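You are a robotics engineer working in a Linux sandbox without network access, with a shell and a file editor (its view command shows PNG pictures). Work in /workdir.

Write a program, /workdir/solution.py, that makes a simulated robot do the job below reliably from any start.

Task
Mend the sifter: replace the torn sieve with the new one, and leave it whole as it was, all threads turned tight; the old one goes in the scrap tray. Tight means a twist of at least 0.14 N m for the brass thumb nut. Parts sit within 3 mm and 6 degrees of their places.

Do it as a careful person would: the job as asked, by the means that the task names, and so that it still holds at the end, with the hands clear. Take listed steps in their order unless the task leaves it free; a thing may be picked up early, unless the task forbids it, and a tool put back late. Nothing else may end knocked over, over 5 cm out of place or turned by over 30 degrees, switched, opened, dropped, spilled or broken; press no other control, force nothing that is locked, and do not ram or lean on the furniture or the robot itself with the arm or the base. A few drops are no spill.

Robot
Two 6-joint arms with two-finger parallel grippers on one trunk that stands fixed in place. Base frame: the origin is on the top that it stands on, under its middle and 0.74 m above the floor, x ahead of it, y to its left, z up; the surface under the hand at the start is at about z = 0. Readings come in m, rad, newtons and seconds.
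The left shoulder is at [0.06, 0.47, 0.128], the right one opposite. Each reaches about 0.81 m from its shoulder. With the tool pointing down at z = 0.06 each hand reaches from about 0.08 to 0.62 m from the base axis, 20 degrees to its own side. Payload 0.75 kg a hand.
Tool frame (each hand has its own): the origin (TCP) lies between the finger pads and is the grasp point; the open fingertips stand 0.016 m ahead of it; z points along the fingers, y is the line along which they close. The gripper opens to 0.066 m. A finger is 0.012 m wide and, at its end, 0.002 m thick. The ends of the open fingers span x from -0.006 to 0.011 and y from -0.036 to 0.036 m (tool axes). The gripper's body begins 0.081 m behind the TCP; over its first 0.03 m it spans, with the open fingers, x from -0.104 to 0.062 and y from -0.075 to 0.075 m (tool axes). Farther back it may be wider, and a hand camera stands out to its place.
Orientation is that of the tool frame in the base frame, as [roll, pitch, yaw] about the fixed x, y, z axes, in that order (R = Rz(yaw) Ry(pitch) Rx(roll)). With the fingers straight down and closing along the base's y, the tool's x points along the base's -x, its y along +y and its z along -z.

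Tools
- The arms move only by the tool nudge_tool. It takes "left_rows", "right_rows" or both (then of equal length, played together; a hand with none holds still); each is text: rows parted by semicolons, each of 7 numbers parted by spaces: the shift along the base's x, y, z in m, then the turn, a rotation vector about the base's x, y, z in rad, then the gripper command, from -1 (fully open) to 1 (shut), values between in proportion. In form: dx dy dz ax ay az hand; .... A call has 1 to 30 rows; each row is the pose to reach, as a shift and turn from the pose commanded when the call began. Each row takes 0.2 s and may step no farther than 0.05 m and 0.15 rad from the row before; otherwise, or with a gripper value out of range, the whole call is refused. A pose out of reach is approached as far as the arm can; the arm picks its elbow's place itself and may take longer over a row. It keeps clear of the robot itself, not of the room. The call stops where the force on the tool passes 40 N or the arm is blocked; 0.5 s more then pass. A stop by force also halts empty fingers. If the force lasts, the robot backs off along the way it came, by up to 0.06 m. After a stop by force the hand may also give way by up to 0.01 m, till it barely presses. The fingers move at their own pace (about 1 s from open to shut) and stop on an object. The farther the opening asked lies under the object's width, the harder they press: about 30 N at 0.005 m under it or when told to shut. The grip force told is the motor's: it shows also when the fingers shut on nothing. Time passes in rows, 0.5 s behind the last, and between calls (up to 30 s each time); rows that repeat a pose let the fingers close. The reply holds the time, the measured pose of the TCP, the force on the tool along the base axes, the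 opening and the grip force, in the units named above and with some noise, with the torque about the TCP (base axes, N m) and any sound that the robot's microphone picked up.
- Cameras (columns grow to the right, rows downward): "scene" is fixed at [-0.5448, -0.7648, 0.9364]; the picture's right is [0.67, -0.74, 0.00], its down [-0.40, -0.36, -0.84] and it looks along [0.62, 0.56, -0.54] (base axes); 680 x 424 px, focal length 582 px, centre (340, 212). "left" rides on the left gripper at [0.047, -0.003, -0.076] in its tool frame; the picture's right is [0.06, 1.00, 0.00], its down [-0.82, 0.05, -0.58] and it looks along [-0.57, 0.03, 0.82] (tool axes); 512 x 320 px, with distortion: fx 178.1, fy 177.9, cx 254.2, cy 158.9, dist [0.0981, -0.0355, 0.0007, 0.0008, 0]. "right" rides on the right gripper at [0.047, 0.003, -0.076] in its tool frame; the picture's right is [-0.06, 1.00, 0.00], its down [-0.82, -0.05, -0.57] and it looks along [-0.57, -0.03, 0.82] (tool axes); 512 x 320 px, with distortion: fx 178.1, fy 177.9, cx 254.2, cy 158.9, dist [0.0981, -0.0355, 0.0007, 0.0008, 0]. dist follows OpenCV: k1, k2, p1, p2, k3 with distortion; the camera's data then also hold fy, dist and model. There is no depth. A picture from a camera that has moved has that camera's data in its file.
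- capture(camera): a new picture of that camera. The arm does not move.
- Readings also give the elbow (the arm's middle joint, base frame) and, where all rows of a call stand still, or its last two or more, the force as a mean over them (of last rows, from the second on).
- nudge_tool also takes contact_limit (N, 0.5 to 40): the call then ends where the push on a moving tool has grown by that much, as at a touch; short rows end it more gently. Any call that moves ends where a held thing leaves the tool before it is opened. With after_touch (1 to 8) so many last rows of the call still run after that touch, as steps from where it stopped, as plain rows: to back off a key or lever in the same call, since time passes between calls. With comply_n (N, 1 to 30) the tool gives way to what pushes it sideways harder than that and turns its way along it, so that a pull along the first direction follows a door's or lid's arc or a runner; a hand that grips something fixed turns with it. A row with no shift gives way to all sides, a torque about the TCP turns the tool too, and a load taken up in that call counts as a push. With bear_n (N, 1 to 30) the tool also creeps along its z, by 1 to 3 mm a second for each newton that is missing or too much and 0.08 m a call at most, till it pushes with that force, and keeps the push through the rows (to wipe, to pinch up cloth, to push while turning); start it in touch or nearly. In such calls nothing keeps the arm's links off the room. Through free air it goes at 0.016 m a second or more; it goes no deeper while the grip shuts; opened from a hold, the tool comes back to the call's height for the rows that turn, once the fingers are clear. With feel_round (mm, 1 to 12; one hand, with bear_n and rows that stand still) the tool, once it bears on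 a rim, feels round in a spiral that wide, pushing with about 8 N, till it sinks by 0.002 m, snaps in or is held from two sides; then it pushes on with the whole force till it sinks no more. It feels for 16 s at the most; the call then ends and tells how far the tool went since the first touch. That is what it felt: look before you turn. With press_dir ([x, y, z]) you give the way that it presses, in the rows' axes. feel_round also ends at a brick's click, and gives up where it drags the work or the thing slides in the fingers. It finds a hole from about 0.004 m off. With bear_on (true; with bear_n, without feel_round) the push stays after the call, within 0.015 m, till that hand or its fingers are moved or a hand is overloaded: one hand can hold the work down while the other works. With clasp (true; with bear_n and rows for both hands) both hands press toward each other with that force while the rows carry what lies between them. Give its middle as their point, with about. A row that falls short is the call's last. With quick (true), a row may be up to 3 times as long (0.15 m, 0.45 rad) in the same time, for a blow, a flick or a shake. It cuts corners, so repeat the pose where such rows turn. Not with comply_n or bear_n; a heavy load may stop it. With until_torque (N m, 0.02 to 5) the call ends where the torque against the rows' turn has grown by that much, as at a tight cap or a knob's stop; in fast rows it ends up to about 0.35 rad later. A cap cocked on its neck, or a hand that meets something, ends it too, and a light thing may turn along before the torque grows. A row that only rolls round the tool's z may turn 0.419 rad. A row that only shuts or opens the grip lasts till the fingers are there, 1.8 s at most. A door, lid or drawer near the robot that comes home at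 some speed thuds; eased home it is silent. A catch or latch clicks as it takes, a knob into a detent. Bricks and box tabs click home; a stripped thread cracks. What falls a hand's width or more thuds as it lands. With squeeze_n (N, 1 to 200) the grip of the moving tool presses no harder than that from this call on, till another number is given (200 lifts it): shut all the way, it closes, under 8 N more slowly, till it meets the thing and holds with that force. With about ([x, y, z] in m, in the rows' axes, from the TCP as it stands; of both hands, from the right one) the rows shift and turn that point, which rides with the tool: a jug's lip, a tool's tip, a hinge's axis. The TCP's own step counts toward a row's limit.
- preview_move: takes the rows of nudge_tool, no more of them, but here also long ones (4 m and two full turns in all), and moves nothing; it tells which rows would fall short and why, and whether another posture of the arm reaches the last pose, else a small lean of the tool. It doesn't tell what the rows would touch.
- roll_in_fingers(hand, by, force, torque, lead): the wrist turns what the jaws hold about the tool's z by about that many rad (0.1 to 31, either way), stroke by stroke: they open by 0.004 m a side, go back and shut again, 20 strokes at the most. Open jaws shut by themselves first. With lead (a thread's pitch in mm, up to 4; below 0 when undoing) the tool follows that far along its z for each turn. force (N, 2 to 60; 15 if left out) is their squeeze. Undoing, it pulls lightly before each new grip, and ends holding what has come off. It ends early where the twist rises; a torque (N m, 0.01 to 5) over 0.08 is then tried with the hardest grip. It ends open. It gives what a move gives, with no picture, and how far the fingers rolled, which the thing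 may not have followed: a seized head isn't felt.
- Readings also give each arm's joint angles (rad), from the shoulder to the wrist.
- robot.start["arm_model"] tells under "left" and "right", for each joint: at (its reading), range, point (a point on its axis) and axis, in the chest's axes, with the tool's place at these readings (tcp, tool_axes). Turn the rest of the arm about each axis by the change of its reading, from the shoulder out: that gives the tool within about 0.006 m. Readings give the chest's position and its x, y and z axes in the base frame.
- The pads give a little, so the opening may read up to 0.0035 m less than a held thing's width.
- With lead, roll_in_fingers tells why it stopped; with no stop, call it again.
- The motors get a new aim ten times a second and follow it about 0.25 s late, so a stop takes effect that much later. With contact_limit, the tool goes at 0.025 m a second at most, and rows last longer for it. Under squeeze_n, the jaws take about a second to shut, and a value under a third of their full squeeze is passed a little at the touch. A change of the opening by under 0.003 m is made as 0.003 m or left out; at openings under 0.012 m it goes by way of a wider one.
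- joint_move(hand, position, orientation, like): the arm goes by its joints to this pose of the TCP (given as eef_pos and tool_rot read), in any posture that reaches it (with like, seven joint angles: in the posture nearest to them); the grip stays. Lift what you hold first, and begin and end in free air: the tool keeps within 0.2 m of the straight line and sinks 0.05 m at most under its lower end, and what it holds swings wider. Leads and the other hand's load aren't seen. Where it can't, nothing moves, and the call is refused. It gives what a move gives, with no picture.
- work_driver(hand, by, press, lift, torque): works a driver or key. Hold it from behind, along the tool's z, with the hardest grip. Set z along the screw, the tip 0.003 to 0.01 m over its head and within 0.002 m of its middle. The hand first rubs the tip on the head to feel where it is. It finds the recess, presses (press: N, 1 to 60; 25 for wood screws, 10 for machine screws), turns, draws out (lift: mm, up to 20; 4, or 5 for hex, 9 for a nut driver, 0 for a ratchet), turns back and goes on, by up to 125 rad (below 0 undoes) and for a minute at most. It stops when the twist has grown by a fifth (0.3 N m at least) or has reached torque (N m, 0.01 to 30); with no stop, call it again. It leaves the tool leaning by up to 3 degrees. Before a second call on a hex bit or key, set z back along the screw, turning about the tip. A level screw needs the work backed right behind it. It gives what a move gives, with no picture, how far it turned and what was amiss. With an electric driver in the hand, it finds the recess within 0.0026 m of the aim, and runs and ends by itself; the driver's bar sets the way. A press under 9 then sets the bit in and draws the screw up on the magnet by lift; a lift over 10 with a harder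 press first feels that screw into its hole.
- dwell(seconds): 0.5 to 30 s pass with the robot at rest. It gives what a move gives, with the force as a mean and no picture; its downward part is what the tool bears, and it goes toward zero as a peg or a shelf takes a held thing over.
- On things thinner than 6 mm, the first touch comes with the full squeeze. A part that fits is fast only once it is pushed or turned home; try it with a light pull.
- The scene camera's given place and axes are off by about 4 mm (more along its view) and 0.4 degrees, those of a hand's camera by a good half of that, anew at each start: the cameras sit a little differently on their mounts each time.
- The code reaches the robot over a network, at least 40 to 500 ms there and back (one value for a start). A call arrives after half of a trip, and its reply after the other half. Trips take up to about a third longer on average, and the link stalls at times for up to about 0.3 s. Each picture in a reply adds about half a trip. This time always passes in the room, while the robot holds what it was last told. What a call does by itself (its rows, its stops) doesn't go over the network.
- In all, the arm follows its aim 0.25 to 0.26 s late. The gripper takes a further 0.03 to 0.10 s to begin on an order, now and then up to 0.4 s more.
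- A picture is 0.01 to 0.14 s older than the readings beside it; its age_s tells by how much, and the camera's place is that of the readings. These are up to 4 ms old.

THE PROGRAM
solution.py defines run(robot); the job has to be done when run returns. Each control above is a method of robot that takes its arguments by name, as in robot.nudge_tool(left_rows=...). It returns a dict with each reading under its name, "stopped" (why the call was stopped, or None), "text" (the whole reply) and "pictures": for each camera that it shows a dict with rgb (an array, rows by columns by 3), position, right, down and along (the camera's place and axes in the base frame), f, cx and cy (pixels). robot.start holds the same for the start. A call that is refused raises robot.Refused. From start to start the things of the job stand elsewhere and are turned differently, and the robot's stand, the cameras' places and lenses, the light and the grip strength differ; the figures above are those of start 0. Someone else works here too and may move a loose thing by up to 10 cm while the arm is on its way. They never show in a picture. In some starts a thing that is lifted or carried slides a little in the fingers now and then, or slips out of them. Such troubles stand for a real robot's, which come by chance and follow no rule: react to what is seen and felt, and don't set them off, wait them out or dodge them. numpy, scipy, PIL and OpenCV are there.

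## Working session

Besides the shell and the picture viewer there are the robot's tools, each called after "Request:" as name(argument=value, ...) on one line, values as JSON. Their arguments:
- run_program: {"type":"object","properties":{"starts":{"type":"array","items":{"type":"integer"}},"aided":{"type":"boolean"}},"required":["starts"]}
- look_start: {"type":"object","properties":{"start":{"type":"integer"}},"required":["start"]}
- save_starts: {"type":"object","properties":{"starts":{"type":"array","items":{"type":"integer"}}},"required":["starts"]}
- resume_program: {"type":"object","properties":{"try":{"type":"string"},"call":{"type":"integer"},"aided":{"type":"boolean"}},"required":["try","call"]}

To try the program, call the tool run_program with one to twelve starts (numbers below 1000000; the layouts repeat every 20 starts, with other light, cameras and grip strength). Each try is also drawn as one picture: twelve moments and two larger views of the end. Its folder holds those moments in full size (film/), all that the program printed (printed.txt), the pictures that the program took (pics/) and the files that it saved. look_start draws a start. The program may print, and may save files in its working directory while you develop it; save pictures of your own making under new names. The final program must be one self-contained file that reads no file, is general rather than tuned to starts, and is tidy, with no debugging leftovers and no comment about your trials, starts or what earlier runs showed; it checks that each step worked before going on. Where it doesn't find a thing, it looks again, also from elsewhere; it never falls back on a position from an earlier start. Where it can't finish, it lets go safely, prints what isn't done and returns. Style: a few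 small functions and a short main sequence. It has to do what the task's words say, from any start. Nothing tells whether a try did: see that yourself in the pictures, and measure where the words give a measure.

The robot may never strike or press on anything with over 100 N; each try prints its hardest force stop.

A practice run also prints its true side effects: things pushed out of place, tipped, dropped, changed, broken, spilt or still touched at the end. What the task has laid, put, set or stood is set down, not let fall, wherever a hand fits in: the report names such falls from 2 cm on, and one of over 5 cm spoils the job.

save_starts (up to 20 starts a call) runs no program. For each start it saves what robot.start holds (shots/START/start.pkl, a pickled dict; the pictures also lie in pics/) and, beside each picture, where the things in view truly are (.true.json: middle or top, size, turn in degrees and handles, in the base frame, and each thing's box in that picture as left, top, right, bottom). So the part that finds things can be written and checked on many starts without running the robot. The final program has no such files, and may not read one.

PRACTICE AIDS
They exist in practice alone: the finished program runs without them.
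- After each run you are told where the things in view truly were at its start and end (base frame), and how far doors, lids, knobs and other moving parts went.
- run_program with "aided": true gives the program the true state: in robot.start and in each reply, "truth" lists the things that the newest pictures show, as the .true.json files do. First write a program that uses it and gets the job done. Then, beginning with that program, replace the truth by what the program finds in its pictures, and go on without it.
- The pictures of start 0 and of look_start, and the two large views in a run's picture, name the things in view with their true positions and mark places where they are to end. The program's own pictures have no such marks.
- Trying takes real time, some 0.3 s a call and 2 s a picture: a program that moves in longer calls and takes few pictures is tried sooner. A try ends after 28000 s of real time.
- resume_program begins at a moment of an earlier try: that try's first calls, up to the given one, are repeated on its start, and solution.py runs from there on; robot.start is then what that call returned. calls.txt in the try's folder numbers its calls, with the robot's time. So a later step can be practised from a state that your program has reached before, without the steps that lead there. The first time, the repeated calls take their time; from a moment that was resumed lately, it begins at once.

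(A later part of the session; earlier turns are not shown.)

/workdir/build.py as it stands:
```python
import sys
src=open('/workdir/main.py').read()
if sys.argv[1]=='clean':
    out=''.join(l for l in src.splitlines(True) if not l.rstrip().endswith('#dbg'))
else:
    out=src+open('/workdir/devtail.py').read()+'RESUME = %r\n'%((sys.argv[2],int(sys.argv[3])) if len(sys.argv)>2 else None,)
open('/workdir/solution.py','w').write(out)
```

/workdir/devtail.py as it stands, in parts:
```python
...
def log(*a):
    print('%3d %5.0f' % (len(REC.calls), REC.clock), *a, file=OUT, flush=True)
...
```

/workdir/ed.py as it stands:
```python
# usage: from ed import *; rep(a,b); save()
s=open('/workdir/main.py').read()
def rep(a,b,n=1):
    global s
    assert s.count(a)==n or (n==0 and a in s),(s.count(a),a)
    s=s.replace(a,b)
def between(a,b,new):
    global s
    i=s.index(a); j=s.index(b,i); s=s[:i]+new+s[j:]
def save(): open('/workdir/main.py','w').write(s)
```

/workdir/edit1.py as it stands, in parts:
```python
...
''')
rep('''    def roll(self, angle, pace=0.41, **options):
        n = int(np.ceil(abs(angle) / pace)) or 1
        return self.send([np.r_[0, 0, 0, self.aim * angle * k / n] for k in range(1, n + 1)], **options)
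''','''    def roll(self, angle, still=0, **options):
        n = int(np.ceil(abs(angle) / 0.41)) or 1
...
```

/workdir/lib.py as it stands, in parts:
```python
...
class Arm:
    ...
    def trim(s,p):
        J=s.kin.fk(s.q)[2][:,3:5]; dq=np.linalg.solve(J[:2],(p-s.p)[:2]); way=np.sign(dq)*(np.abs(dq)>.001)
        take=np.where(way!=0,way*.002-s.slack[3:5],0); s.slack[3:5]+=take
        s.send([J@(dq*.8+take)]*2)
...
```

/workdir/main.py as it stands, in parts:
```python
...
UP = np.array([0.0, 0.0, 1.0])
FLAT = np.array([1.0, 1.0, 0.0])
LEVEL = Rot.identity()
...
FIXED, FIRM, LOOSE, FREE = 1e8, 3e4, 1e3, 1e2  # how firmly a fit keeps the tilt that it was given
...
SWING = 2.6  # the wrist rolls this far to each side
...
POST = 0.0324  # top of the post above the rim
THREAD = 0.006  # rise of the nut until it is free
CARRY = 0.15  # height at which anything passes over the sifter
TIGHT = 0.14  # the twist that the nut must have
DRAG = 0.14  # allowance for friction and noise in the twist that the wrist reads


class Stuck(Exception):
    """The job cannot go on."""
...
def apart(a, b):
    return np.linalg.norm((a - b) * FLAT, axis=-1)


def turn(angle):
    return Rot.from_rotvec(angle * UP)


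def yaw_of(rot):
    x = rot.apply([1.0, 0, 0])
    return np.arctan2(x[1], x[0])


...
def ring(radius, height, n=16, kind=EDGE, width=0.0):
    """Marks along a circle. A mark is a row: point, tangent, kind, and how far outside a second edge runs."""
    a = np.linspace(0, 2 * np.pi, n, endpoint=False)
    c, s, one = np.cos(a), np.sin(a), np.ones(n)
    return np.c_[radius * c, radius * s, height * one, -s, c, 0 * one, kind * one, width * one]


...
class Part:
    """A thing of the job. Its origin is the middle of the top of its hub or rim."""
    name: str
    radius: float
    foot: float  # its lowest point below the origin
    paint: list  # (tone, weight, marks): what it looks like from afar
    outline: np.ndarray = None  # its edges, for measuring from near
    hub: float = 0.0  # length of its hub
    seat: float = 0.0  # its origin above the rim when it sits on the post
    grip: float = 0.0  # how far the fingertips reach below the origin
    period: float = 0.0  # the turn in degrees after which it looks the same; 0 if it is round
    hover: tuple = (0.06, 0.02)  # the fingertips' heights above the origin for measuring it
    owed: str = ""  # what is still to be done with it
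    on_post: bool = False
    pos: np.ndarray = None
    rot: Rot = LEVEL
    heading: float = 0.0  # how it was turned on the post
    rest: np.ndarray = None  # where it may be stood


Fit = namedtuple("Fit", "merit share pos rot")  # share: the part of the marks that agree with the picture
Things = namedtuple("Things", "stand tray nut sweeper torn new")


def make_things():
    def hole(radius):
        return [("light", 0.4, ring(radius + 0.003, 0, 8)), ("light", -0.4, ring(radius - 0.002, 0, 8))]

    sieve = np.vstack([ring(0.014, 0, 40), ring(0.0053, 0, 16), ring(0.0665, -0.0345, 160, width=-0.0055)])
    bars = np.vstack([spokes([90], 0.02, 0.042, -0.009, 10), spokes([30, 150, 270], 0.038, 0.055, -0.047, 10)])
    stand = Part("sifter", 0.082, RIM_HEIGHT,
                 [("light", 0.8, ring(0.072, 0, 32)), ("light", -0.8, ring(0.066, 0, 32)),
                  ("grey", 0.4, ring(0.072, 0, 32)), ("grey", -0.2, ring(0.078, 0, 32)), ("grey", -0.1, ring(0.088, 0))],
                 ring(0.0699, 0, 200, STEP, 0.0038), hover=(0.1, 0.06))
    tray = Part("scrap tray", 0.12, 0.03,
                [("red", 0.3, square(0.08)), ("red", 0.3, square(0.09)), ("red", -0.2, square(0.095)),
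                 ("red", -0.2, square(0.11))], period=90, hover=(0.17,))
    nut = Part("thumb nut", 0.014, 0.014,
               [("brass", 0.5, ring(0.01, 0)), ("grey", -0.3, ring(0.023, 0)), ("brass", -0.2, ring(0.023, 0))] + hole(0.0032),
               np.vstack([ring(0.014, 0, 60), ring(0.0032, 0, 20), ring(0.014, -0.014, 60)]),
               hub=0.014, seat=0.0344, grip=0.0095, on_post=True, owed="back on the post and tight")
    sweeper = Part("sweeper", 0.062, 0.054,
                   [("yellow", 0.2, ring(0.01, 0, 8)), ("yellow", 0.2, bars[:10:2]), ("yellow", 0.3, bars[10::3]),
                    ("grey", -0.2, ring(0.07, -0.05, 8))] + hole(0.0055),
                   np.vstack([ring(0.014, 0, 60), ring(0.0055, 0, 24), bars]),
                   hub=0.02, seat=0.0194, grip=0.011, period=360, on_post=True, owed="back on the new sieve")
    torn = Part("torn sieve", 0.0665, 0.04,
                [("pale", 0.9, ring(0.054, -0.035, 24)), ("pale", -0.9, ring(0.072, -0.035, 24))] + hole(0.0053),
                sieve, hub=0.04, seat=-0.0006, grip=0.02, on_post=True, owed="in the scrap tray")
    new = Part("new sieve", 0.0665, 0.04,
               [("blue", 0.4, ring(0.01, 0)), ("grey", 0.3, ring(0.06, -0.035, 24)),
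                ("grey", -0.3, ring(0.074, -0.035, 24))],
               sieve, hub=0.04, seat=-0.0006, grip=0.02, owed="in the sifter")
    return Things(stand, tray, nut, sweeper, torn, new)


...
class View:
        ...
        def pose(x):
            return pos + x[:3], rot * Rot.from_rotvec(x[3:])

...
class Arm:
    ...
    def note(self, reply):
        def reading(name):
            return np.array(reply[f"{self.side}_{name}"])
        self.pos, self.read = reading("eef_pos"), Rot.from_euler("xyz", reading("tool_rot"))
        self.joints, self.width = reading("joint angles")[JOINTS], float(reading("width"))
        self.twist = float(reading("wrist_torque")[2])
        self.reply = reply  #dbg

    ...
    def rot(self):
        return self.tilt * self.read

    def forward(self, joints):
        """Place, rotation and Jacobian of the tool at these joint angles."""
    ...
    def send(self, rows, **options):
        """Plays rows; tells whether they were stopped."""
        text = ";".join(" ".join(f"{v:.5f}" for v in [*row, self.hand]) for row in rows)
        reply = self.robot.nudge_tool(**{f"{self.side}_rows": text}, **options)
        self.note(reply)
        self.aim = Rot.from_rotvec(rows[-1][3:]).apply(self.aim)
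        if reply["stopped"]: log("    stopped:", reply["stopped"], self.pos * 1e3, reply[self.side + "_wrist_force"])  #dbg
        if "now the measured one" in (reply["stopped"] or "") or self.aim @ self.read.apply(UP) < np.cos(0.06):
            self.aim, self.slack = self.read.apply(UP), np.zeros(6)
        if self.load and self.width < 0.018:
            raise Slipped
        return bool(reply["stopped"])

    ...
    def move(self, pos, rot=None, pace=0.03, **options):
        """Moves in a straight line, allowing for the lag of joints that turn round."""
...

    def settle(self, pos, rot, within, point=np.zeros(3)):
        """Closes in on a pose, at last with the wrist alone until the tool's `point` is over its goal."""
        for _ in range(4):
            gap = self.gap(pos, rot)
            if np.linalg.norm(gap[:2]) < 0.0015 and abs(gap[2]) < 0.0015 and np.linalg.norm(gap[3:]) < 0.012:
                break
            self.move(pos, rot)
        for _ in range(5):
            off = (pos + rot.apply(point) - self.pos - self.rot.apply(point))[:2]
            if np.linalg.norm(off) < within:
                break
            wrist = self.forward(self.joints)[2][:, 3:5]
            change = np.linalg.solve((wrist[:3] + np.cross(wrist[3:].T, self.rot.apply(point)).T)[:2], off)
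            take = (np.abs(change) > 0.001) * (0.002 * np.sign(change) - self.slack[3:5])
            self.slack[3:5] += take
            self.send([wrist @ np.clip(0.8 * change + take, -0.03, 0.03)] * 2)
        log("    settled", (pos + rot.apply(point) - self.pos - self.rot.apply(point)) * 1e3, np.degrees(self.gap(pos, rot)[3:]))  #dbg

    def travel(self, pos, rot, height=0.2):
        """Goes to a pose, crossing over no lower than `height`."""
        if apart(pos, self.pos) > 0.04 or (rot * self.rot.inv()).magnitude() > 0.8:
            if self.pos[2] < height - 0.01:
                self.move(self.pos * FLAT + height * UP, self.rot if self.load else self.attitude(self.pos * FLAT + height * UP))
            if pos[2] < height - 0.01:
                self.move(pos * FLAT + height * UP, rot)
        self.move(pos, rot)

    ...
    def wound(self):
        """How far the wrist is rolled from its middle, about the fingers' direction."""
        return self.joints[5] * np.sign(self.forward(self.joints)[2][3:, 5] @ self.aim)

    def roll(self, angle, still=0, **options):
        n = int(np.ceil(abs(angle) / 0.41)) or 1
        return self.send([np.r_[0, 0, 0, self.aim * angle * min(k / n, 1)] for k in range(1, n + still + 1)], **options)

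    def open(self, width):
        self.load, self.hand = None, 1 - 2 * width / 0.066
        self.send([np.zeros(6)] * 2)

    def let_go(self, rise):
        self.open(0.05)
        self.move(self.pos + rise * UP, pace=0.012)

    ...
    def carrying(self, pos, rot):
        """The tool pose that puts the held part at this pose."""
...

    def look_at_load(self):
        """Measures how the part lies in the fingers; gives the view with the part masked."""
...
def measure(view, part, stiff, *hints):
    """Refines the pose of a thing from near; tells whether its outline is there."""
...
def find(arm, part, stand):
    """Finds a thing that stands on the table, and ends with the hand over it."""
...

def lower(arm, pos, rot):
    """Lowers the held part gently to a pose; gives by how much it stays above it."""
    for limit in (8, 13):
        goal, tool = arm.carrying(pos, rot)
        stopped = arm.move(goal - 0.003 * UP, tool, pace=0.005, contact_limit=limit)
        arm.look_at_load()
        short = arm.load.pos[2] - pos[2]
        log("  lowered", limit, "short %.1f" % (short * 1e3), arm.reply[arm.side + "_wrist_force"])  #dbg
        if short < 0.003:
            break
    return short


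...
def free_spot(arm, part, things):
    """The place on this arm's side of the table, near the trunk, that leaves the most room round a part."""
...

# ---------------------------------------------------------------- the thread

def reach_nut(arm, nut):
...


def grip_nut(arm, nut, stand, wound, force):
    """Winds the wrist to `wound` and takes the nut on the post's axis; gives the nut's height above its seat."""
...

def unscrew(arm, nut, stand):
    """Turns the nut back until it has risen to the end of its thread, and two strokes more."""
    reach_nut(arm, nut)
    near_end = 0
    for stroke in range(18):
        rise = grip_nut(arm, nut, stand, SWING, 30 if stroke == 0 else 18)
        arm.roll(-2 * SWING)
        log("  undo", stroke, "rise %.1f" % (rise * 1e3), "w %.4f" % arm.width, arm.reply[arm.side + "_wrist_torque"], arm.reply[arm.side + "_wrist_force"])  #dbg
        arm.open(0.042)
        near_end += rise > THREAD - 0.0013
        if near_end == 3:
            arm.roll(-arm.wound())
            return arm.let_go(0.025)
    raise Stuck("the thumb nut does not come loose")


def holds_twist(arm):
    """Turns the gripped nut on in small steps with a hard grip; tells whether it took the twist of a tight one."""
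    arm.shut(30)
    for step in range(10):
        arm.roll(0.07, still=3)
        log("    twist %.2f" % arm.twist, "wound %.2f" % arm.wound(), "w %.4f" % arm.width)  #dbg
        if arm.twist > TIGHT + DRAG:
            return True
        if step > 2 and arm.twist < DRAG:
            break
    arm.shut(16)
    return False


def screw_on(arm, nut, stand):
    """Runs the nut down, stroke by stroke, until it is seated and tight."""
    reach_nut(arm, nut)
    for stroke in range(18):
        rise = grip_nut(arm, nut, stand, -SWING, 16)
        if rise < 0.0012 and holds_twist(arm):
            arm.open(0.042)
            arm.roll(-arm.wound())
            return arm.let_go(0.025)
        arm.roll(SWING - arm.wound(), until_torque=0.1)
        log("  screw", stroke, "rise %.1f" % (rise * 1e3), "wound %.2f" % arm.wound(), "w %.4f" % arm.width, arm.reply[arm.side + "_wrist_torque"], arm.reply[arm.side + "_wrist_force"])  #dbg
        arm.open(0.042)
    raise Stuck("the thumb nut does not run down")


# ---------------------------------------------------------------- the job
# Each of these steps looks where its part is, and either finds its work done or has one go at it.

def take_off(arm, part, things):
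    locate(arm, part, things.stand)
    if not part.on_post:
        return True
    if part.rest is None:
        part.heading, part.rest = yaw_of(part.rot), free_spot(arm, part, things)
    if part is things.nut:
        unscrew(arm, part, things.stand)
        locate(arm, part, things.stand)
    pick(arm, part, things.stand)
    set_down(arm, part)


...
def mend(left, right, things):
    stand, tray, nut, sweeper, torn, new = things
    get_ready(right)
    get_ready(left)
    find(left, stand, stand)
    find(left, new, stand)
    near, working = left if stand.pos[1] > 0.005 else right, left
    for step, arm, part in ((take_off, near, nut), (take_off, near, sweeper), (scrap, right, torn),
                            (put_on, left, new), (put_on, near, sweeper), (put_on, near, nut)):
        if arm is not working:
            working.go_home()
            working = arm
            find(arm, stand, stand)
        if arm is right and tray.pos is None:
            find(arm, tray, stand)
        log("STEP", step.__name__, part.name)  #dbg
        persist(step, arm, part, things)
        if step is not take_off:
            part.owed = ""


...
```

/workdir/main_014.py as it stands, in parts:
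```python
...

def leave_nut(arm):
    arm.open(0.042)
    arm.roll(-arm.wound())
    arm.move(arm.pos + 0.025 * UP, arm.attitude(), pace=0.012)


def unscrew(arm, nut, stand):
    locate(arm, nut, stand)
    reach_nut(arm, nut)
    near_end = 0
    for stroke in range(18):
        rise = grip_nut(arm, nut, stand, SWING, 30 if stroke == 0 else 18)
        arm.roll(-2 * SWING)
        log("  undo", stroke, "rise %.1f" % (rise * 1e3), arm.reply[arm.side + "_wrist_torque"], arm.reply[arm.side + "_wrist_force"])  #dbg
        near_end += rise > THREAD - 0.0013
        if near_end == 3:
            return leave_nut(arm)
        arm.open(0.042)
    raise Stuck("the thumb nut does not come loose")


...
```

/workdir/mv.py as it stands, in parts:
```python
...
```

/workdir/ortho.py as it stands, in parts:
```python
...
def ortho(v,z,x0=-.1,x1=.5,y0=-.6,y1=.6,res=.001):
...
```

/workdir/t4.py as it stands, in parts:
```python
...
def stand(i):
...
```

```bash
cd /workdir
python3 - <<'E'
from ed import *
rep("CARRY = 0.15 ","CARRY = 0.175 ")
rep("DRAG = 0.14  # allowance for friction and noise in the twist that the wrist reads\n","")
rep('Part("scrap tray", 0.12,','Part("scrap tray", 0.13,')
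rep('''                [("pale", 0.9, ring(0.054, -0.035, 24)), ("pale", -0.9, ring(0.072, -0.035, 24))] + hole(0.0053),''',
    '''                [("grey", -0.1, ring(0.01, 0)), ("pale", 0.9, ring(0.054, -0.035, 24)),
                 ("pale", -0.9, ring(0.072, -0.035, 24))] + hole(0.0053),''')
rep("paint: list  # (tone, weight, marks): what it looks like from afar","paint: list  # (tone, weight, marks): what it looks like from afar, the hub's colour first")
rep('''        self.twist = float(reading("wrist_torque")[2])
''','')
rep('"""Plays rows; tells whether they were stopped."""','"""Plays rows; gives the reason if they were stopped."""')
rep('''        if "now the measured one" in (reply["stopped"] or "") or''','''        stopped = reply["stopped"] or ""
        if "now the measured one" in stopped or''')
rep('''return bool(reply["stopped"])''','return stopped')
between("    def settle(","    def travel(",'''    def trim(self, goal, within, point=np.zeros(3)):
        """Brings a point of the tool over a place with the wrist alone, which has the least lag."""
        for _ in range(5):
            off = (goal - self.pos - self.rot.apply(point))[:2]
            if np.linalg.norm(off) < within:
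                break
            wrist = self.forward(self.joints)[2][:, 3:5]
            change = np.linalg.solve((wrist[:3] + np.cross(wrist[3:].T, self.rot.apply(point)).T)[:2], off)
            take = (np.abs(change) > 0.001) * (0.002 * np.sign(change) - self.slack[3:5])
            self.slack[3:5] += take
            self.send([wrist @ np.clip(0.8 * change + take, -0.03, 0.03)] * 2)
        log("    trimmed", (goal - self.pos - self.rot.apply(point)) * 1e3)  #dbg

    def settle(self, pos, rot, within):
        """Closes in on a pose."""
        for _ in range(4):
            gap = self.gap(pos, rot)
            if np.linalg.norm(gap[:2]) < 0.0015 and abs(gap[2]) < 0.0015 and np.linalg.norm(gap[3:]) < 0.012:
                break
            self.move(pos, rot)
        self.trim(pos, within)

''')
rep('''    def roll(self, angle, still=0, **options):
        n = int(np.ceil(abs(angle) / 0.41)) or 1
        return self.send([np.r_[0, 0, 0, self.aim * angle * min(k / n, 1)] for k in range(1, n + still + 1)], **options)
''','''    def roll(self, angle, pace=0.41, **options):
        n = int(np.ceil(abs(angle) / pace)) or 1
        return self.send([np.r_[0, 0, 0, self.aim * angle * k / n] for k in range(1, n + 1)], **options)
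''')
between("def lower(","# ---------------------------------------------------------------- the thread",'''def lower(arm, part, pos):
    """Lowers the held part gently, the mouth of its bore kept over `pos`; tells whether it got down there."""
    for limit in (8, 13):
        arm.trim(pos, 0.0005, arm.hold[0] - arm.hold[1].apply(part.hub * UP))
        drop = (arm.pos + arm.rot.apply(arm.hold[0]) - pos)[2]
        arm.move(arm.pos - (drop + 0.002) * UP, pace=0.005, contact_limit=limit)
        arm.look_at_load()
        log("  lowered", limit, (part.pos - pos) * 1e3, arm.reply[arm.side + "_wrist_force"])  #dbg
        if part.pos[2] - pos[2] < 0.003:
            return True
    return False


def set_down(arm, part):
    """Stands the held part at its resting place."""
    pos = part.rest + (arm.floor + part.foot) * UP
    arm.travel(*arm.carrying(pos + 0.05 * UP, LEVEL), arm.pos[2])
    arm.look_at_load()
    arm.move(*arm.carrying(pos + 0.015 * UP, LEVEL), pace=0.012)
    lower(arm, part, pos)
    part.rot = LEVEL
    arm.let_go(part.grip + 0.01)


def choose_rests(arm, things):
    """Gives nut and sweeper the two places on this arm's side of the table that leave the most room."""
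    spots = np.array([[x, y * arm.sign, 0] for x in np.arange(0.06, 0.36, 0.01) for y in np.arange(0.13, 0.305, 0.01)])
    taken = [(np.zeros(3), 0.09), (arm.shoulder, 0.12)]
    taken += [(thing.pos, thing.radius) for thing in things if thing.pos is not None]
    room = np.min([apart(spots, pos) - radius - things.sweeper.radius for pos, radius in taken], 0)
    between = apart(spots[:, None], spots) - things.sweeper.radius - 2 * things.nut.radius
    both = np.minimum(np.minimum.outer(room, room + 0.015), between).clip(max=0.03)
    best = np.unravel_index(np.argmax(both - 0.02 * np.add.outer(spots[:, 0], spots[:, 0])), both.shape)
    things.sweeper.rest, things.nut.rest = spots[list(best)]
    log("rests", things.sweeper.rest * 1e3, things.nut.rest * 1e3, "%.3f" % both[best])  #dbg


def sight_post(arm, part, stand):
    """Holds a part over the sifter, a sieve to one side as it hides the rim; tells whether the sifter is still there."""
    over = stand.pos * FLAT + [-0.08 * part.wide, 0, arm.floor + CARRY + part.foot]
    arm.move(*arm.carrying(over, turn(part.heading)))
    known = stand.pos
    still_there = measure(arm.look_at_load(), stand, FIXED) and apart(stand.pos, known) < 0.008
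    stand.pos = known
    return still_there


def slide_on(arm, part, stand, height):
    """Lowers the held part in stages over the post, to `height` above the rim; tells whether it went on."""
    top = POST + part.hub
    arm.move(*arm.carrying(stand.pos * FLAT + part.pos[2] * UP, turn(part.heading)))
    arm.settle(*arm.carrying(stand.pos + (top + 0.022) * UP, turn(part.heading)), 0.003)
    for stage in sorted({top + 0.006, max(top - 0.006, height), height}, reverse=True):
        view = arm.look_at_load()
        if not part.wide:
            measure(view, stand, FIXED)
        if not lower(arm, part, stand.pos + stage * UP):
            arm.send([np.zeros(6)] * 2, bear_n=6, feel_round=3, press_dir=[0, 0, -1])
            log("  felt", arm.reply["text"][-100:].replace("\\n", " "))  #dbg
            arm.look_at_load()
            if part.pos[2] - stand.pos[2] - stage > 0.003 and not lower(arm, part, stand.pos + stage * UP):
                return False
    return True


def mount(arm, part, stand, height):
    """Puts the held part on the post; what will not go on is stood back, and the sifter measured afresh."""
    for _ in range(2):
        if not sight_post(arm, part, stand):
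            break
        if slide_on(arm, part, stand, height):
            part.on_post = True
            return arm.let_go(part.grip + 0.01)
        arm.move(arm.pos + (arm.floor + CARRY + part.foot - part.pos[2]) * UP, pace=0.008)
    set_down(arm, part)
    find(arm, stand, stand)


''')
rep('''    rest: np.ndarray = None  # where it may be stood
''','''    rest: np.ndarray = None  # where it may be stood

    @property
    def wide(self):
        """Whether it hides the sifter's rim when held over it."""
        return self.radius > 0.065
''')
between("def holds_twist(","# ---------------------------------------------------------------- the job",'''def screw_on(arm, nut, stand):
    """Runs the nut down until it meets its seat, then turns it slowly with a hard grip until it is tight."""
    reach_nut(arm, nut)
    met = False
    for stroke in range(20):
        low = grip_nut(arm, nut, stand, -SWING, 30 if met else 16) < 0.0015
        if met and low:
            met, tight = False, "torque" in arm.roll(0.7, pace=0.06, until_torque=1.5 * TIGHT)
        else:
            met, tight = "torque" in arm.roll(2 * SWING, pace=0.2 if low else 0.41, until_torque=0.1), False
        log("  screw", stroke, met, tight, "wound %.2f" % arm.wound(), "w %.4f" % arm.width, arm.reply[arm.side + "_wrist_torque"], arm.reply[arm.side + "_wrist_force"])  #dbg
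        arm.open(0.042)
        if tight:
            return leave_nut(arm)
    raise Stuck("the thumb nut does not run down")


''')
rep('''            arm.roll(-arm.wound())
            return arm.let_go(0.025)
''','''            return leave_nut(arm)
''')
rep('''def unscrew(''','''def leave_nut(arm):
    arm.roll(-arm.wound())
    arm.let_go(0.025)


def unscrew(''')
rep('''    if part.rest is None:
        part.heading, part.rest = yaw_of(part.rot), free_spot(arm, part, things)
''','''    if part.heading is None:
        part.heading = yaw_of(part.rot)
''')
rep("heading: float = 0.0  # how it was turned on the post","heading: float = 0.0  # how it was turned on the post, None until that is seen")
rep("period=360, on_post=True,","period=360, heading=None, on_post=True,")
rep('''        if arm is right and tray.pos is None:
            find(arm, tray, stand)
''','''        if nut.rest is None:
            if arm is right:
                find(arm, tray, stand)
            choose_rests(arm, things)
''')
save()
E
python3 - <<'E'
import sys; sys.path.insert(0,'/workdir')
import main,types,numpy as np
from main import *
main.log=print
np.set_printoptions(precision=0,suppress=True)
for sx in(.265,.315):
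  for sy,new in((-.06,None),(-.01,None),(.04,(.208,.228)),(.04,(.12,.22)),(.09,(.241,.305)),(.04,(.35,.26))):
    T=make_things(); T.stand.pos=np.array([sx,sy,.1]); sg=1 if new else -1
    if new: T.new.pos=np.array([*new,0])
    else: T.tray.pos=np.array([sx+.005,sy-.22,0])
    print(sx,sy,new,end=' '); choose_rests(types.SimpleNamespace(sign=sg,shoulder=np.array([.06,.47*sg,.1])),T)
E
```

```text
0.265 -0.06 None rests [  90. -160.    0.] [  60. -270.    0.] 0.024
0.265 -0.01 None rests [  60. -170.    0.] [  70. -280.    0.] 0.020
0.265 0.04 (0.208, 0.228) rests [350. 300.   0.] [ 60. 160.   0.] 0.030
0.265 0.04 (0.12, 0.22) rests [320. 210.   0.] [240. 300.   0.] 0.030
0.265 0.09 (0.241, 0.305) rests [ 60. 240.   0.] [110. 130.   0.] 0.030
0.265 0.04 (0.35, 0.26) rests [ 60. 240.   0.] [110. 130.   0.] 0.030
0.315 -0.06 None rests [  60. -240.    0.] [ 110. -130.    0.] 0.030
0.315 -0.01 None rests [  60. -240.    0.] [ 110. -130.    0.] 0.030
0.315 0.04 (0.208, 0.228) rests [350. 300.   0.] [ 60. 160.   0.] 0.030
0.315 0.04 (0.12, 0.22) rests [330. 220.   0.] [240. 300.   0.] 0.030
0.315 0.09 (0.241, 0.305) rests [ 60. 240.   0.] [110. 130.   0.] 0.030
0.315 0.04 (0.35, 0.26) rests [ 60. 240.   0.] [110. 130.   0.] 0.030
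```

```bash
cd /workdir && python3 - <<'E'
from ed import *
rep("taken = [(np.zeros(3), 0.09), (arm.shoulder, 0.12)]","taken = [(np.zeros(3), 0.1), (arm.shoulder, 0.12), (things.stand.pos, 0.115)]  # with room for the hand")
rep(".clip(max=0.03)",".clip(max=0.018)")
save()
E
cat > t14.py <<'E'
import main,types,numpy as np
from main import *
main.log=print
np.set_printoptions(precision=0,suppress=True)
for sx in(.265,.315):
  for sy,new in((-.06,None),(-.01,None),(.04,(.208,.228)),(.04,(.12,.22)),(.09,(.241,.305)),(.04,(.35,.26))):
    T=make_things(); T.stand.pos=np.array([sx,sy,.1]); sg=1 if new else -1
    if new: T.new.pos=np.array([*new,0])
    else: T.tray.pos=np.array([sx+.005,sy-.22,0])
    print(sx,sy,new,end=' '); choose_rests(types.SimpleNamespace(sign=sg,shoulder=np.array([.06,.47*sg,.1])),T)
E
python3 t14.py; python3 build.py dev; python3 -c "import solution"; cat > dry.py <<'E'
# crude kinematic fake robot is not available; static check of names instead
import ast,builtins,sys
t=ast.parse(open('/workdir/main.py').read()); defined=set(dir(builtins))|{'log'}
for n in ast.walk(t):
    if isinstance(n,(ast.FunctionDef,ast.ClassDef)): defined.add(n.name)
    elif isinstance(n,ast.Name) and isinstance(n.ctx,ast.Store): defined.add(n.id)
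    elif isinstance(n,ast.arg): defined.add(n.arg)
    elif isinstance(n,ast.alias): defined.add((n.asname or n.name).split('.')[0])
    elif isinstance(n,ast.ExceptHandler) and n.name: defined.add(n.name)
used={n.id for n in ast.walk(t) if isinstance(n,ast.Name) and isinstance(n.ctx,ast.Load)}|{n.attr for n in ast.walk(t) if isinstance(n,ast.Attribute)}
print('undefined',{n.id for n in ast.walk(t) if isinstance(n,ast.Name)}-defined)
print('unused',[n.name for n in ast.walk(t) if isinstance(n,ast.FunctionDef) and n.name not in used]+[x.id for n in t.body if isinstance(n,ast.Assign) for x in ast.walk(n.targets[0]) if isinstance(x,ast.Name) and x.id not in used])
print('long',[i+1 for i,l in enumerate(open('/workdir/main.py')) if len(l)>121 and '#dbg' not in l])
E
python3 dry.py
```

```text
0.265 -0.06 None rests [  60. -170.    0.] [  60. -280.    0.] 0.018
0.265 -0.01 None rests [  60. -170.    0.] [  60. -280.    0.] 0.018
0.265 0.04 (0.208, 0.228) rests [ 60. 170.   0.] [ 60. 280.   0.] 0.018
0.265 0.04 (0.12, 0.22) rests [320. 230.   0.] [230. 300.   0.] 0.018
0.265 0.09 (0.241, 0.305) rests [ 60. 170.   0.] [ 60. 280.   0.] 0.018
0.265 0.04 (0.35, 0.26) rests [ 60. 170.   0.] [ 60. 280.   0.] 0.018
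0.315 -0.06 None rests [  60. -170.    0.] [  60. -280.    0.] 0.018
0.315 -0.01 None rests [  60. -170.    0.] [  60. -280.    0.] 0.018
0.315 0.04 (0.208, 0.228) rests [ 60. 170.   0.] [ 60. 280.   0.] 0.018
0.315 0.04 (0.12, 0.22) rests [320. 240.   0.] [230. 300.   0.] 0.018
0.315 0.09 (0.241, 0.305) rests [ 60. 170.   0.] [ 60. 280.   0.] 0.018
0.315 0.04 (0.35, 0.26) rests [ 60. 170.   0.] [ 60. 280.   0.] 0.018
undefined set()
unused ['run', '__init__', '__init__']
long [131, 137, 144, 388, 439, 459, 552, 636]
```

Request:
run_program(starts=[1,4,5,6,11,12,13,14,16,17], aided=true)

```text
start 1: the program ran to its end; ended at 646 s after 451 calls; force stops 0; side effects: none; picture: runs/017_start1/film.png
truly, at the start (base frame, m): new sieve middle [0.295, 0.126, 0.02], turned -94.0 degrees; yellow sweeper middle [0.265, -0.058, 0.104], turned -90.0 degrees; brass thumb nut middle [0.265, -0.06, 0.132], turned -90.0 degrees; torn sieve middle [0.265, -0.06, 0.084], turned -90.0 degrees; scrap tray top [0.27, -0.28, 0.004], turned -90.0 degrees; white piston middle [0.325, 0.4, 0.059], turned -90.0 degrees; leaflet middle [0.554, 0.59, 0.133], turned -90.0 degrees; scrap tray middle [0.27, -0.28, 0.015], turned -90.0 degrees; filler base middle [0.295, 0.59, 0.035], turned -90.0 degrees; pump barrel middle [0.205, 0.4, 0.043], turned -90.0 degrees; black push cap middle [0.325, 0.315, 0.011], turned -90.0 degrees; sifter stand middle [0.265, -0.06, 0.068], turned -90.0 degrees; filling nozzle middle [0.211, 0.304, 0.025], turned -65.0 degrees; cream hopper middle [0.315, 0.8, 0.06], turned -90.0 degrees; leaflet middle [0.529, 0.029, 0.133], turned -76.0 degrees
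truly, at the end (base frame, m): new sieve middle [0.265, -0.06, 0.084], turned -97.0 degrees; yellow sweeper middle [0.265, -0.058, 0.104], turned -90.0 degrees; brass thumb nut middle [0.265, -0.06, 0.132], turned -41.0 degrees; torn sieve middle [0.27, -0.269, 0.024], turned -112.0 degrees; scrap tray top [0.27, -0.28, 0.004], turned -90.0 degrees; filling nozzle middle [0.211, 0.304, 0.025], turned -65.0 degrees; pump barrel middle [0.205, 0.4, 0.043], turned -90.0 degrees; white piston middle [0.325, 0.4, 0.059], turned -90.0 degrees; scrap tray middle [0.27, -0.28, 0.015], turned -90.0 degrees; black push cap middle [0.325, 0.315, 0.011], turned -90.0 degrees; sifter stand middle [0.265, -0.06, 0.068], turned -90.0 degrees

start 4: the program ran to its end; ended at 593 s after 401 calls; force stops 0; side effects: none; picture: runs/017_start4/film.png
truly, at the start (base frame, m): new sieve middle [0.208, 0.228, 0.02], turned 10.0 degrees; yellow sweeper middle [0.315, 0.042, 0.104], turned -90.0 degrees; brass thumb nut middle [0.315, 0.04, 0.132], turned -90.0 degrees; torn sieve middle [0.315, 0.04, 0.084], turned -90.0 degrees; scrap tray top [0.32, -0.18, 0.004], turned -90.0 degrees; sifter stand middle [0.315, 0.04, 0.068], turned -90.0 degrees; scrap tray middle [0.32, -0.18, 0.015], turned -90.0 degrees; leaflet middle [0.568, 0.024, 0.133], turned -85.0 degrees; filling nozzle middle [0.261, 0.404, 0.025], turned -65.0 degrees; black push cap middle [0.375, 0.415, 0.011], turned -90.0 degrees
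truly, at the end (base frame, m): new sieve middle [0.315, 0.04, 0.084], turned 10.0 degrees; yellow sweeper middle [0.315, 0.041, 0.104], turned -91.0 degrees; brass thumb nut middle [0.315, 0.04, 0.132], turned 12.0 degrees; torn sieve middle [0.324, -0.178, 0.024], turned -90.0 degrees; scrap tray top [0.32, -0.18, 0.004], turned -90.0 degrees; filling nozzle middle [0.261, 0.404, 0.025], turned -65.0 degrees; pump barrel middle [0.255, 0.5, 0.043], turned -90.0 degrees; scrap tray middle [0.32, -0.18, 0.015], turned -90.0 degrees; black push cap middle [0.375, 0.415, 0.011], turned -90.0 degrees; white piston middle [0.375, 0.5, 0.059], turned -90.0 degrees; sifter stand middle [0.315, 0.04, 0.068], turned -90.0 degrees

start 5: the program ran to its end; ended at 730 s after 507 calls; force stops 0; side effects: none; picture: runs/017_start5/film.png
truly, at the start (base frame, m): new sieve middle [0.289, 0.226, 0.02], turned 2.0 degrees; yellow sweeper middle [0.315, -0.008, 0.104], turned -90.0 degrees; brass thumb nut middle [0.315, -0.01, 0.132], turned -90.0 degrees; torn sieve middle [0.315, -0.01, 0.084], turned -90.0 degrees; scrap tray top [0.32, -0.23, 0.004], turned -90.0 degrees; sifter stand middle [0.315, -0.01, 0.068], turned -90.0 degrees; scrap tray middle [0.32, -0.23, 0.015], turned -90.0 degrees; filling nozzle middle [0.261, 0.354, 0.025], turned -65.0 degrees; black push cap middle [0.375, 0.365, 0.011], turned -90.0 degrees; leaflet middle [0.613, 0.047, 0.133], turned -87.0 degrees; pump barrel middle [0.255, 0.45, 0.043], turned -90.0 degrees; white piston middle [0.375, 0.45, 0.059], turned -90.0 degrees
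truly, at the end (base frame, m): new sieve middle [0.314, -0.01, 0.084], turned 18.0 degrees; yellow sweeper middle [0.315, -0.009, 0.104], turned -90.0 degrees; brass thumb nut middle [0.315, -0.01, 0.132], turned 30.0 degrees; torn sieve middle [0.325, -0.225, 0.024], turned -94.0 degrees; scrap tray top [0.32, -0.23, 0.004], turned -90.0 degrees; filling nozzle middle [0.261, 0.354, 0.025], turned -65.0 degrees; pump barrel middle [0.255, 0.45, 0.043], turned -90.0 degrees; scrap tray middle [0.32, -0.23, 0.015], turned -90.0 degrees; black push cap middle [0.375, 0.365, 0.011], turned -90.0 degrees; sifter stand middle [0.315, -0.01, 0.068], turned -90.0 degrees; valve holder middle [0.23, 0.64, 0.009], turned -90.0 degrees

start 6: the program ran to its end; ended at 651 s after 489 calls; force stops 0; side effects: none; picture: runs/017_start6/film.png
truly, at the start (base frame, m): new sieve middle [0.238, 0.199, 0.02], turned 140.0 degrees; yellow sweeper middle [0.265, -0.008, 0.104], turned -90.0 degrees; brass thumb nut middle [0.265, -0.01, 0.132], turned -90.0 degrees; torn sieve middle [0.265, -0.01, 0.084], turned -90.0 degrees; scrap tray top [0.27, -0.23, 0.004], turned -90.0 degrees; sifter stand middle [0.265, -0.01, 0.068], turned -90.0 degrees; scrap tray middle [0.27, -0.23, 0.015], turned -90.0 degrees; leaflet middle [0.547, -0.085, 0.133], turned -81.0 degrees; filling nozzle middle [0.211, 0.354, 0.025], turned -65.0 degrees; black push cap middle [0.325, 0.365, 0.011], turned -90.0 degrees
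truly, at the end (base frame, m): new sieve middle [0.265, -0.009, 0.084], turned 142.0 degrees; yellow sweeper middle [0.265, -0.008, 0.104], turned -90.0 degrees; brass thumb nut middle [0.265, -0.01, 0.132], turned 71.0 degrees; torn sieve middle [0.272, -0.226, 0.024], turned -102.0 degrees; scrap tray top [0.27, -0.23, 0.004], turned -90.0 degrees; pump barrel middle [0.205, 0.45, 0.043], turned -90.0 degrees; scrap tray middle [0.27, -0.23, 0.015], turned -90.0 degrees; white piston middle [0.325, 0.45, 0.059], turned -90.0 degrees; sifter stand middle [0.265, -0.01, 0.068], turned -90.0 degrees; filler base middle [0.295, 0.64, 0.035], turned -90.0 degrees; valve holder middle [0.18, 0.64, 0.009], turned -90.0 degrees

start 11: the program ran to its end; ended at 665 s after 407 calls; force stops 0; side effects: none; picture: runs/017_start11/film.png
truly, at the start (base frame, m): new sieve middle [0.375, 0.188, 0.02], turned -8.0 degrees; yellow sweeper middle [0.315, -0.008, 0.104], turned -90.0 degrees; brass thumb nut middle [0.315, -0.01, 0.132], turned -90.0 degrees; torn sieve middle [0.315, -0.01, 0.084], turned -90.0 degrees; scrap tray top [0.32, -0.23, 0.004], turned -90.0 degrees; sifter stand middle [0.315, -0.01, 0.068], turned -90.0 degrees; scrap tray middle [0.32, -0.23, 0.015], turned -90.0 degrees; filling nozzle middle [0.261, 0.354, 0.025], turned -65.0 degrees; black push cap middle [0.375, 0.365, 0.011], turned -90.0 degrees; leaflet middle [0.606, -0.018, 0.133], turned -91.0 degrees; pump barrel middle [0.255, 0.45, 0.043], turned -90.0 degrees; white piston middle [0.375, 0.45, 0.059], turned -90.0 degrees
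truly, at the end (base frame, m): new sieve middle [0.315, -0.01, 0.084], turned -9.0 degrees; yellow sweeper middle [0.315, -0.008, 0.104], turned -91.0 degrees; brass thumb nut middle [0.132, -0.354, 0.007], turned 8.0 degrees; torn sieve middle [0.321, -0.229, 0.024], turned -90.0 degrees; scrap tray top [0.32, -0.23, 0.004], turned -90.0 degrees; filling nozzle middle [0.261, 0.354, 0.025], turned -65.0 degrees; pump barrel middle [0.255, 0.45, 0.043], turned -90.0 degrees; scrap tray middle [0.32, -0.23, 0.015], turned -90.0 degrees; black push cap middle [0.375, 0.365, 0.011], turned -90.0 degrees; white piston middle [0.375, 0.45, 0.059], turned -90.0 degrees; sifter stand middle [0.315, -0.01, 0.068], turned -90.0 degrees; valve holder middle [0.23, 0.64, 0.009], turned -90.0 degrees
Stopped: the thumb nut could not be brought to its place
Not done: the thumb nut is not back on the post and tight

start 12: the program ran to its end; ended at 345 s after 229 calls; force stops 0; side effects: none; picture: runs/017_start12/film.png
truly, at the start (base frame, m): new sieve middle [0.346, 0.169, 0.02], turned -83.0 degrees; yellow sweeper middle [0.315, -0.008, 0.104], turned -90.0 degrees; brass thumb nut middle [0.315, -0.01, 0.132], turned -90.0 degrees; torn sieve middle [0.315, -0.01, 0.084], turned -90.0 degrees; scrap tray top [0.32, -0.23, 0.004], turned -90.0 degrees; sifter stand middle [0.315, -0.01, 0.068], turned -90.0 degrees; scrap tray middle [0.32, -0.23, 0.015], turned -90.0 degrees; leaflet middle [0.572, -0.131, 0.133], turned -80.0 degrees; filling nozzle middle [0.261, 0.354, 0.025], turned -65.0 degrees; black push cap middle [0.375, 0.365, 0.011], turned -90.0 degrees
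truly, at the end (base frame, m): new sieve middle [0.346, 0.169, 0.02], turned -83.0 degrees; yellow sweeper middle [0.311, -0.007, 0.104], turned -81.0 degrees; brass thumb nut middle [0.356, -0.008, 0.081], turned -177.0 degrees; torn sieve middle [0.311, -0.009, 0.084], turned -87.0 degrees; scrap tray top [0.32, -0.23, 0.004], turned -90.0 degrees; filling nozzle middle [0.261, 0.354, 0.025], turned -65.0 degrees; pump barrel middle [0.255, 0.45, 0.043], turned -90.0 degrees; scrap tray middle [0.32, -0.23, 0.015], turned -90.0 degrees; black push cap middle [0.375, 0.365, 0.011], turned -90.0 degrees; white piston middle [0.375, 0.45, 0.059], turned -90.0 degrees; sifter stand middle [0.311, -0.009, 0.068], turned -87.0 degrees
Stopped: the thumb nut was not found
Not done: the thumb nut is not back on the post and tight
Not done: the sweeper is not back on the new sieve
Not done: the torn sieve is not in the scrap tray
Not done: the new sieve is not in the sifter

start 13: the program ran to its end; ended at 637 s after 426 calls; force stops 0; side effects: none; picture: runs/017_start13/film.png
truly, at the start (base frame, m): new sieve middle [0.305, 0.153, 0.02], turned -80.0 degrees; yellow sweeper middle [0.315, -0.058, 0.104], turned -90.0 degrees; brass thumb nut middle [0.315, -0.06, 0.132], turned -90.0 degrees; torn sieve middle [0.315, -0.06, 0.084], turned -90.0 degrees; scrap tray top [0.32, -0.28, 0.004], turned -90.0 degrees; white piston middle [0.375, 0.4, 0.059], turned -90.0 degrees; sifter stand middle [0.315, -0.06, 0.068], turned -90.0 degrees; filler base middle [0.345, 0.59, 0.035], turned -90.0 degrees; pump barrel middle [0.255, 0.4, 0.043], turned -90.0 degrees; scrap tray middle [0.32, -0.28, 0.015], turned -90.0 degrees; leaflet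 middle [0.604, 0.59, 0.133], turned -90.0 degrees; black push cap middle [0.375, 0.315, 0.011], turned -90.0 degrees; filling nozzle middle [0.261, 0.304, 0.025], turned -65.0 degrees; leaflet middle [0.553, -0.077, 0.133], turned -92.0 degrees; cream hopper middle [0.365, 0.8, 0.06], turned -90.0 degrees
truly, at the end (base frame, m): new sieve middle [0.315, -0.06, 0.084], turned -66.0 degrees; yellow sweeper middle [0.315, -0.059, 0.104], turned -90.0 degrees; brass thumb nut middle [0.315, -0.06, 0.132], turned 52.0 degrees; torn sieve middle [0.315, -0.28, 0.024], turned -90.0 degrees; scrap tray top [0.32, -0.28, 0.004], turned -90.0 degrees; filling nozzle middle [0.261, 0.304, 0.025], turned -65.0 degrees; pump barrel middle [0.255, 0.4, 0.043], turned -90.0 degrees; scrap tray middle [0.32, -0.28, 0.015], turned -90.0 degrees; white piston middle [0.375, 0.4, 0.059], turned -90.0 degrees; black push cap middle [0.375, 0.315, 0.011], turned -90.0 degrees; sifter stand middle [0.315, -0.06, 0.068], turned -90.0 degrees; filler base middle [0.345, 0.59, 0.035], turned -90.0 degrees

start 14: the program ran to its end; ended at 283 s after 186 calls; force stops 0; side effects: none; picture: runs/017_start14/film.png
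truly, at the start (base frame, m): new sieve middle [0.363, 0.126, 0.02], turned 179.0 degrees; yellow sweeper middle [0.315, -0.058, 0.104], turned -90.0 degrees; brass thumb nut middle [0.315, -0.06, 0.132], turned -90.0 degrees; torn sieve middle [0.315, -0.06, 0.084], turned -90.0 degrees; scrap tray top [0.32, -0.28, 0.004], turned -90.0 degrees; pump barrel middle [0.255, 0.4, 0.043], turned -90.0 degrees; white piston middle [0.375, 0.4, 0.059], turned -90.0 degrees; sifter stand middle [0.315, -0.06, 0.068], turned -90.0 degrees; filler base middle [0.345, 0.59, 0.035], turned -90.0 degrees; scrap tray middle [0.32, -0.28, 0.015], turned -90.0 degrees; filling nozzle middle [0.261, 0.304, 0.025], turned -65.0 degrees; valve holder middle [0.23, 0.59, 0.009], turned -90.0 degrees; black push cap middle [0.375, 0.315, 0.011], turned -90.0 degrees; leaflet middle [0.604, 0.59, 0.133], turned -90.0 degrees; cream hopper middle [0.365, 0.8, 0.06], turned -90.0 degrees; leaflet middle [0.598, -0.002, 0.133], turned -93.0 degrees
truly, at the end (base frame, m): new sieve middle [0.363, 0.126, 0.02], turned 179.0 degrees; yellow sweeper middle [0.326, -0.055, 0.126], turned -90.0 degrees; brass thumb nut middle [0.054, -0.27, 0.007], turned 96.0 degrees; torn sieve middle [0.315, -0.06, 0.084], turned -90.0 degrees; scrap tray top [0.32, -0.28, 0.004], turned -90.0 degrees; filling nozzle middle [0.261, 0.304, 0.025], turned -65.0 degrees; pump barrel middle [0.255, 0.4, 0.043], turned -90.0 degrees; scrap tray middle [0.32, -0.28, 0.015], turned -90.0 degrees; white piston middle [0.375, 0.4, 0.059], turned -90.0 degrees; black push cap middle [0.375, 0.315, 0.011], turned -90.0 degrees; sifter stand middle [0.315, -0.06, 0.068], turned -90.0 degrees
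Stopped: the sweeper was not found
Not done: the thumb nut is not back on the post and tight
Not done: the sweeper is not back on the new sieve
Not done: the torn sieve is not in the scrap tray
Not done: the new sieve is not in the sifter

start 16: the program ran to its end; ended at 667 s after 441 calls; force stops 0; side effects: none; picture: runs/017_start16/film.png
truly, at the start (base frame, m): new sieve middle [0.334, 0.214, 0.02], turned 14.0 degrees; yellow sweeper middle [0.315, -0.008, 0.104], turned -90.0 degrees; brass thumb nut middle [0.315, -0.01, 0.132], turned -90.0 degrees; torn sieve middle [0.315, -0.01, 0.084], turned -90.0 degrees; scrap tray top [0.32, -0.23, 0.004], turned -90.0 degrees; sifter stand middle [0.315, -0.01, 0.068], turned -90.0 degrees; scrap tray middle [0.32, -0.23, 0.015], turned -90.0 degrees; filling nozzle middle [0.261, 0.354, 0.025], turned -65.0 degrees; leaflet middle [0.594, -0.03, 0.133], turned -96.0 degrees; black push cap middle [0.375, 0.365, 0.011], turned -90.0 degrees; pump barrel middle [0.255, 0.45, 0.043], turned -90.0 degrees
truly, at the end (base frame, m): new sieve middle [0.315, -0.01, 0.084], turned 23.0 degrees; yellow sweeper middle [0.315, -0.009, 0.104], turned -90.0 degrees; brass thumb nut middle [0.315, -0.01, 0.132], turned 92.0 degrees; torn sieve middle [0.322, -0.23, 0.024], turned -91.0 degrees; scrap tray top [0.32, -0.23, 0.004], turned -90.0 degrees; filling nozzle middle [0.261, 0.354, 0.025], turned -65.0 degrees; pump barrel middle [0.255, 0.45, 0.043], turned -90.0 degrees; scrap tray middle [0.32, -0.23, 0.015], turned -90.0 degrees; black push cap middle [0.375, 0.365, 0.011], turned -90.0 degrees; white piston middle [0.375, 0.45, 0.059], turned -90.0 degrees; sifter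 stand middle [0.315, -0.01, 0.068], turned -90.0 degrees

start 17: the program ran to its end; ended at 570 s after 429 calls; force stops 0; side effects: none; picture: runs/017_start17/film.png
truly, at the start (base frame, m): new sieve middle [0.261, 0.25, 0.02], turned -60.0 degrees; yellow sweeper middle [0.265, 0.042, 0.104], turned -90.0 degrees; brass thumb nut middle [0.265, 0.04, 0.132], turned -90.0 degrees; torn sieve middle [0.265, 0.04, 0.084], turned -90.0 degrees; scrap tray top [0.27, -0.18, 0.004], turned -90.0 degrees; sifter stand middle [0.265, 0.04, 0.068], turned -90.0 degrees; leaflet middle [0.524, 0.145, 0.133], turned -84.0 degrees; scrap tray middle [0.27, -0.18, 0.015], turned -90.0 degrees; filling nozzle middle [0.211, 0.404, 0.025], turned -65.0 degrees; black push cap middle [0.325, 0.415, 0.011], turned -90.0 degrees; white piston middle [0.325, 0.5, 0.059], turned -90.0 degrees; pump barrel middle [0.205, 0.5, 0.043], turned -90.0 degrees
truly, at the end (base frame, m): new sieve middle [0.266, 0.04, 0.084], turned -60.0 degrees; yellow sweeper middle [0.265, 0.042, 0.104], turned -91.0 degrees; brass thumb nut middle [0.265, 0.04, 0.132], turned -9.0 degrees; torn sieve middle [0.274, -0.172, 0.024], turned -97.0 degrees; scrap tray top [0.27, -0.18, 0.004], turned -90.0 degrees; filling nozzle middle [0.211, 0.404, 0.025], turned -65.0 degrees; scrap tray middle [0.27, -0.18, 0.015], turned -90.0 degrees; pump barrel middle [0.205, 0.5, 0.043], turned -90.0 degrees; black push cap middle [0.325, 0.415, 0.011], turned -90.0 degrees; white piston middle [0.325, 0.5, 0.059], turned -90.0 degrees; sifter stand middle [0.265, 0.04, 0.068], turned -90.0 degrees; leaflet middle [0.524, 0.145, 0.133], turned -84.0 degrees
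```

```bash
cd /workdir; cp main.py main_017.py; for s in 1 4 5 6 11 12 13 14 16 17; do echo "== $s"; python3 mv.py 017_start$s | grep -v leaflet | cut -d' ' -f2- | sed 's/  */ /g' | cut -c1-130 | head -4; grep -E "SLIPPED|SOUND|felt" runs/017_start$s/out.txt | sed 's/  */ /g' | cut -c1-120 | head -5; done
```

```text
== 1
new sieve calls 18 20 [295. 126. 20.] -> [295. 208. 20.] yaw -94.0 -96.0 tilt 0 hand 56 mm
new sieve calls 20 23 [295. 208. 20.] -> [295. 215. 20.] yaw -96.0 -96.0 tilt 0 hand 341 mm
== 4
yellow sweeper calls 233 235 [ 60. 171. 34.] -> [64. 91. 34.] yaw -89.0 -89.0 tilt 0 hand 90 mm
== 5
226 336 SLIPPED new sieve [ 288.1 228.1 125.8]
274 410 felt ion: [0.0001, 0.0001, 0.1278] chest axes: [[1.0, 0.0, 0.0001], [0.0, 1.0, 0.0], [-0.0001, 0.0, 1.0]]
== 6
yellow sweeper calls 304 306 [ 69. -171. 34.] -> [ -17. -177. 34.] yaw -89.0 -82.0 tilt 0 hand 59 mm
188 262 SLIPPED torn sieve [ 261. 0.7 146.1]
== 11
brass thumb nut calls 308 310 [ 62. -289. 7.] -> [ 132. -354. 7.] yaw 6.0 8.0 tilt 0 hand 43 mm
326 546 SLIPPED thumb nut [ 131.2 -346.3 49.2]
339 564 SLIPPED thumb nut [ 131.3 -346.6 46.5]
350 580 SLIPPED thumb nut [ 131.3 -347.7 46.4]
365 600 SLIPPED thumb nut [ 132.2 -347.1 47.5]
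376 616 SLIPPED thumb nut [ 132.1 -347.8 47.9]
== 12
brass thumb nut calls 180 193 [311. -9. 138.] -> [356. -8. 81.] yaw -99.0 -177.0 tilt 90 hand 39 mm
143 225 SLIPPED thumb nut [315.6 -7.5 199.7]
== 13
== 14
yellow sweeper calls 140 146 [315. -59. 104.] -> [326. -55. 126.] yaw -93.0 -90.0 tilt 50 was held
142 210 SLIPPED sweeper [319.1 -60.3 221.5]
== 16
== 17
```

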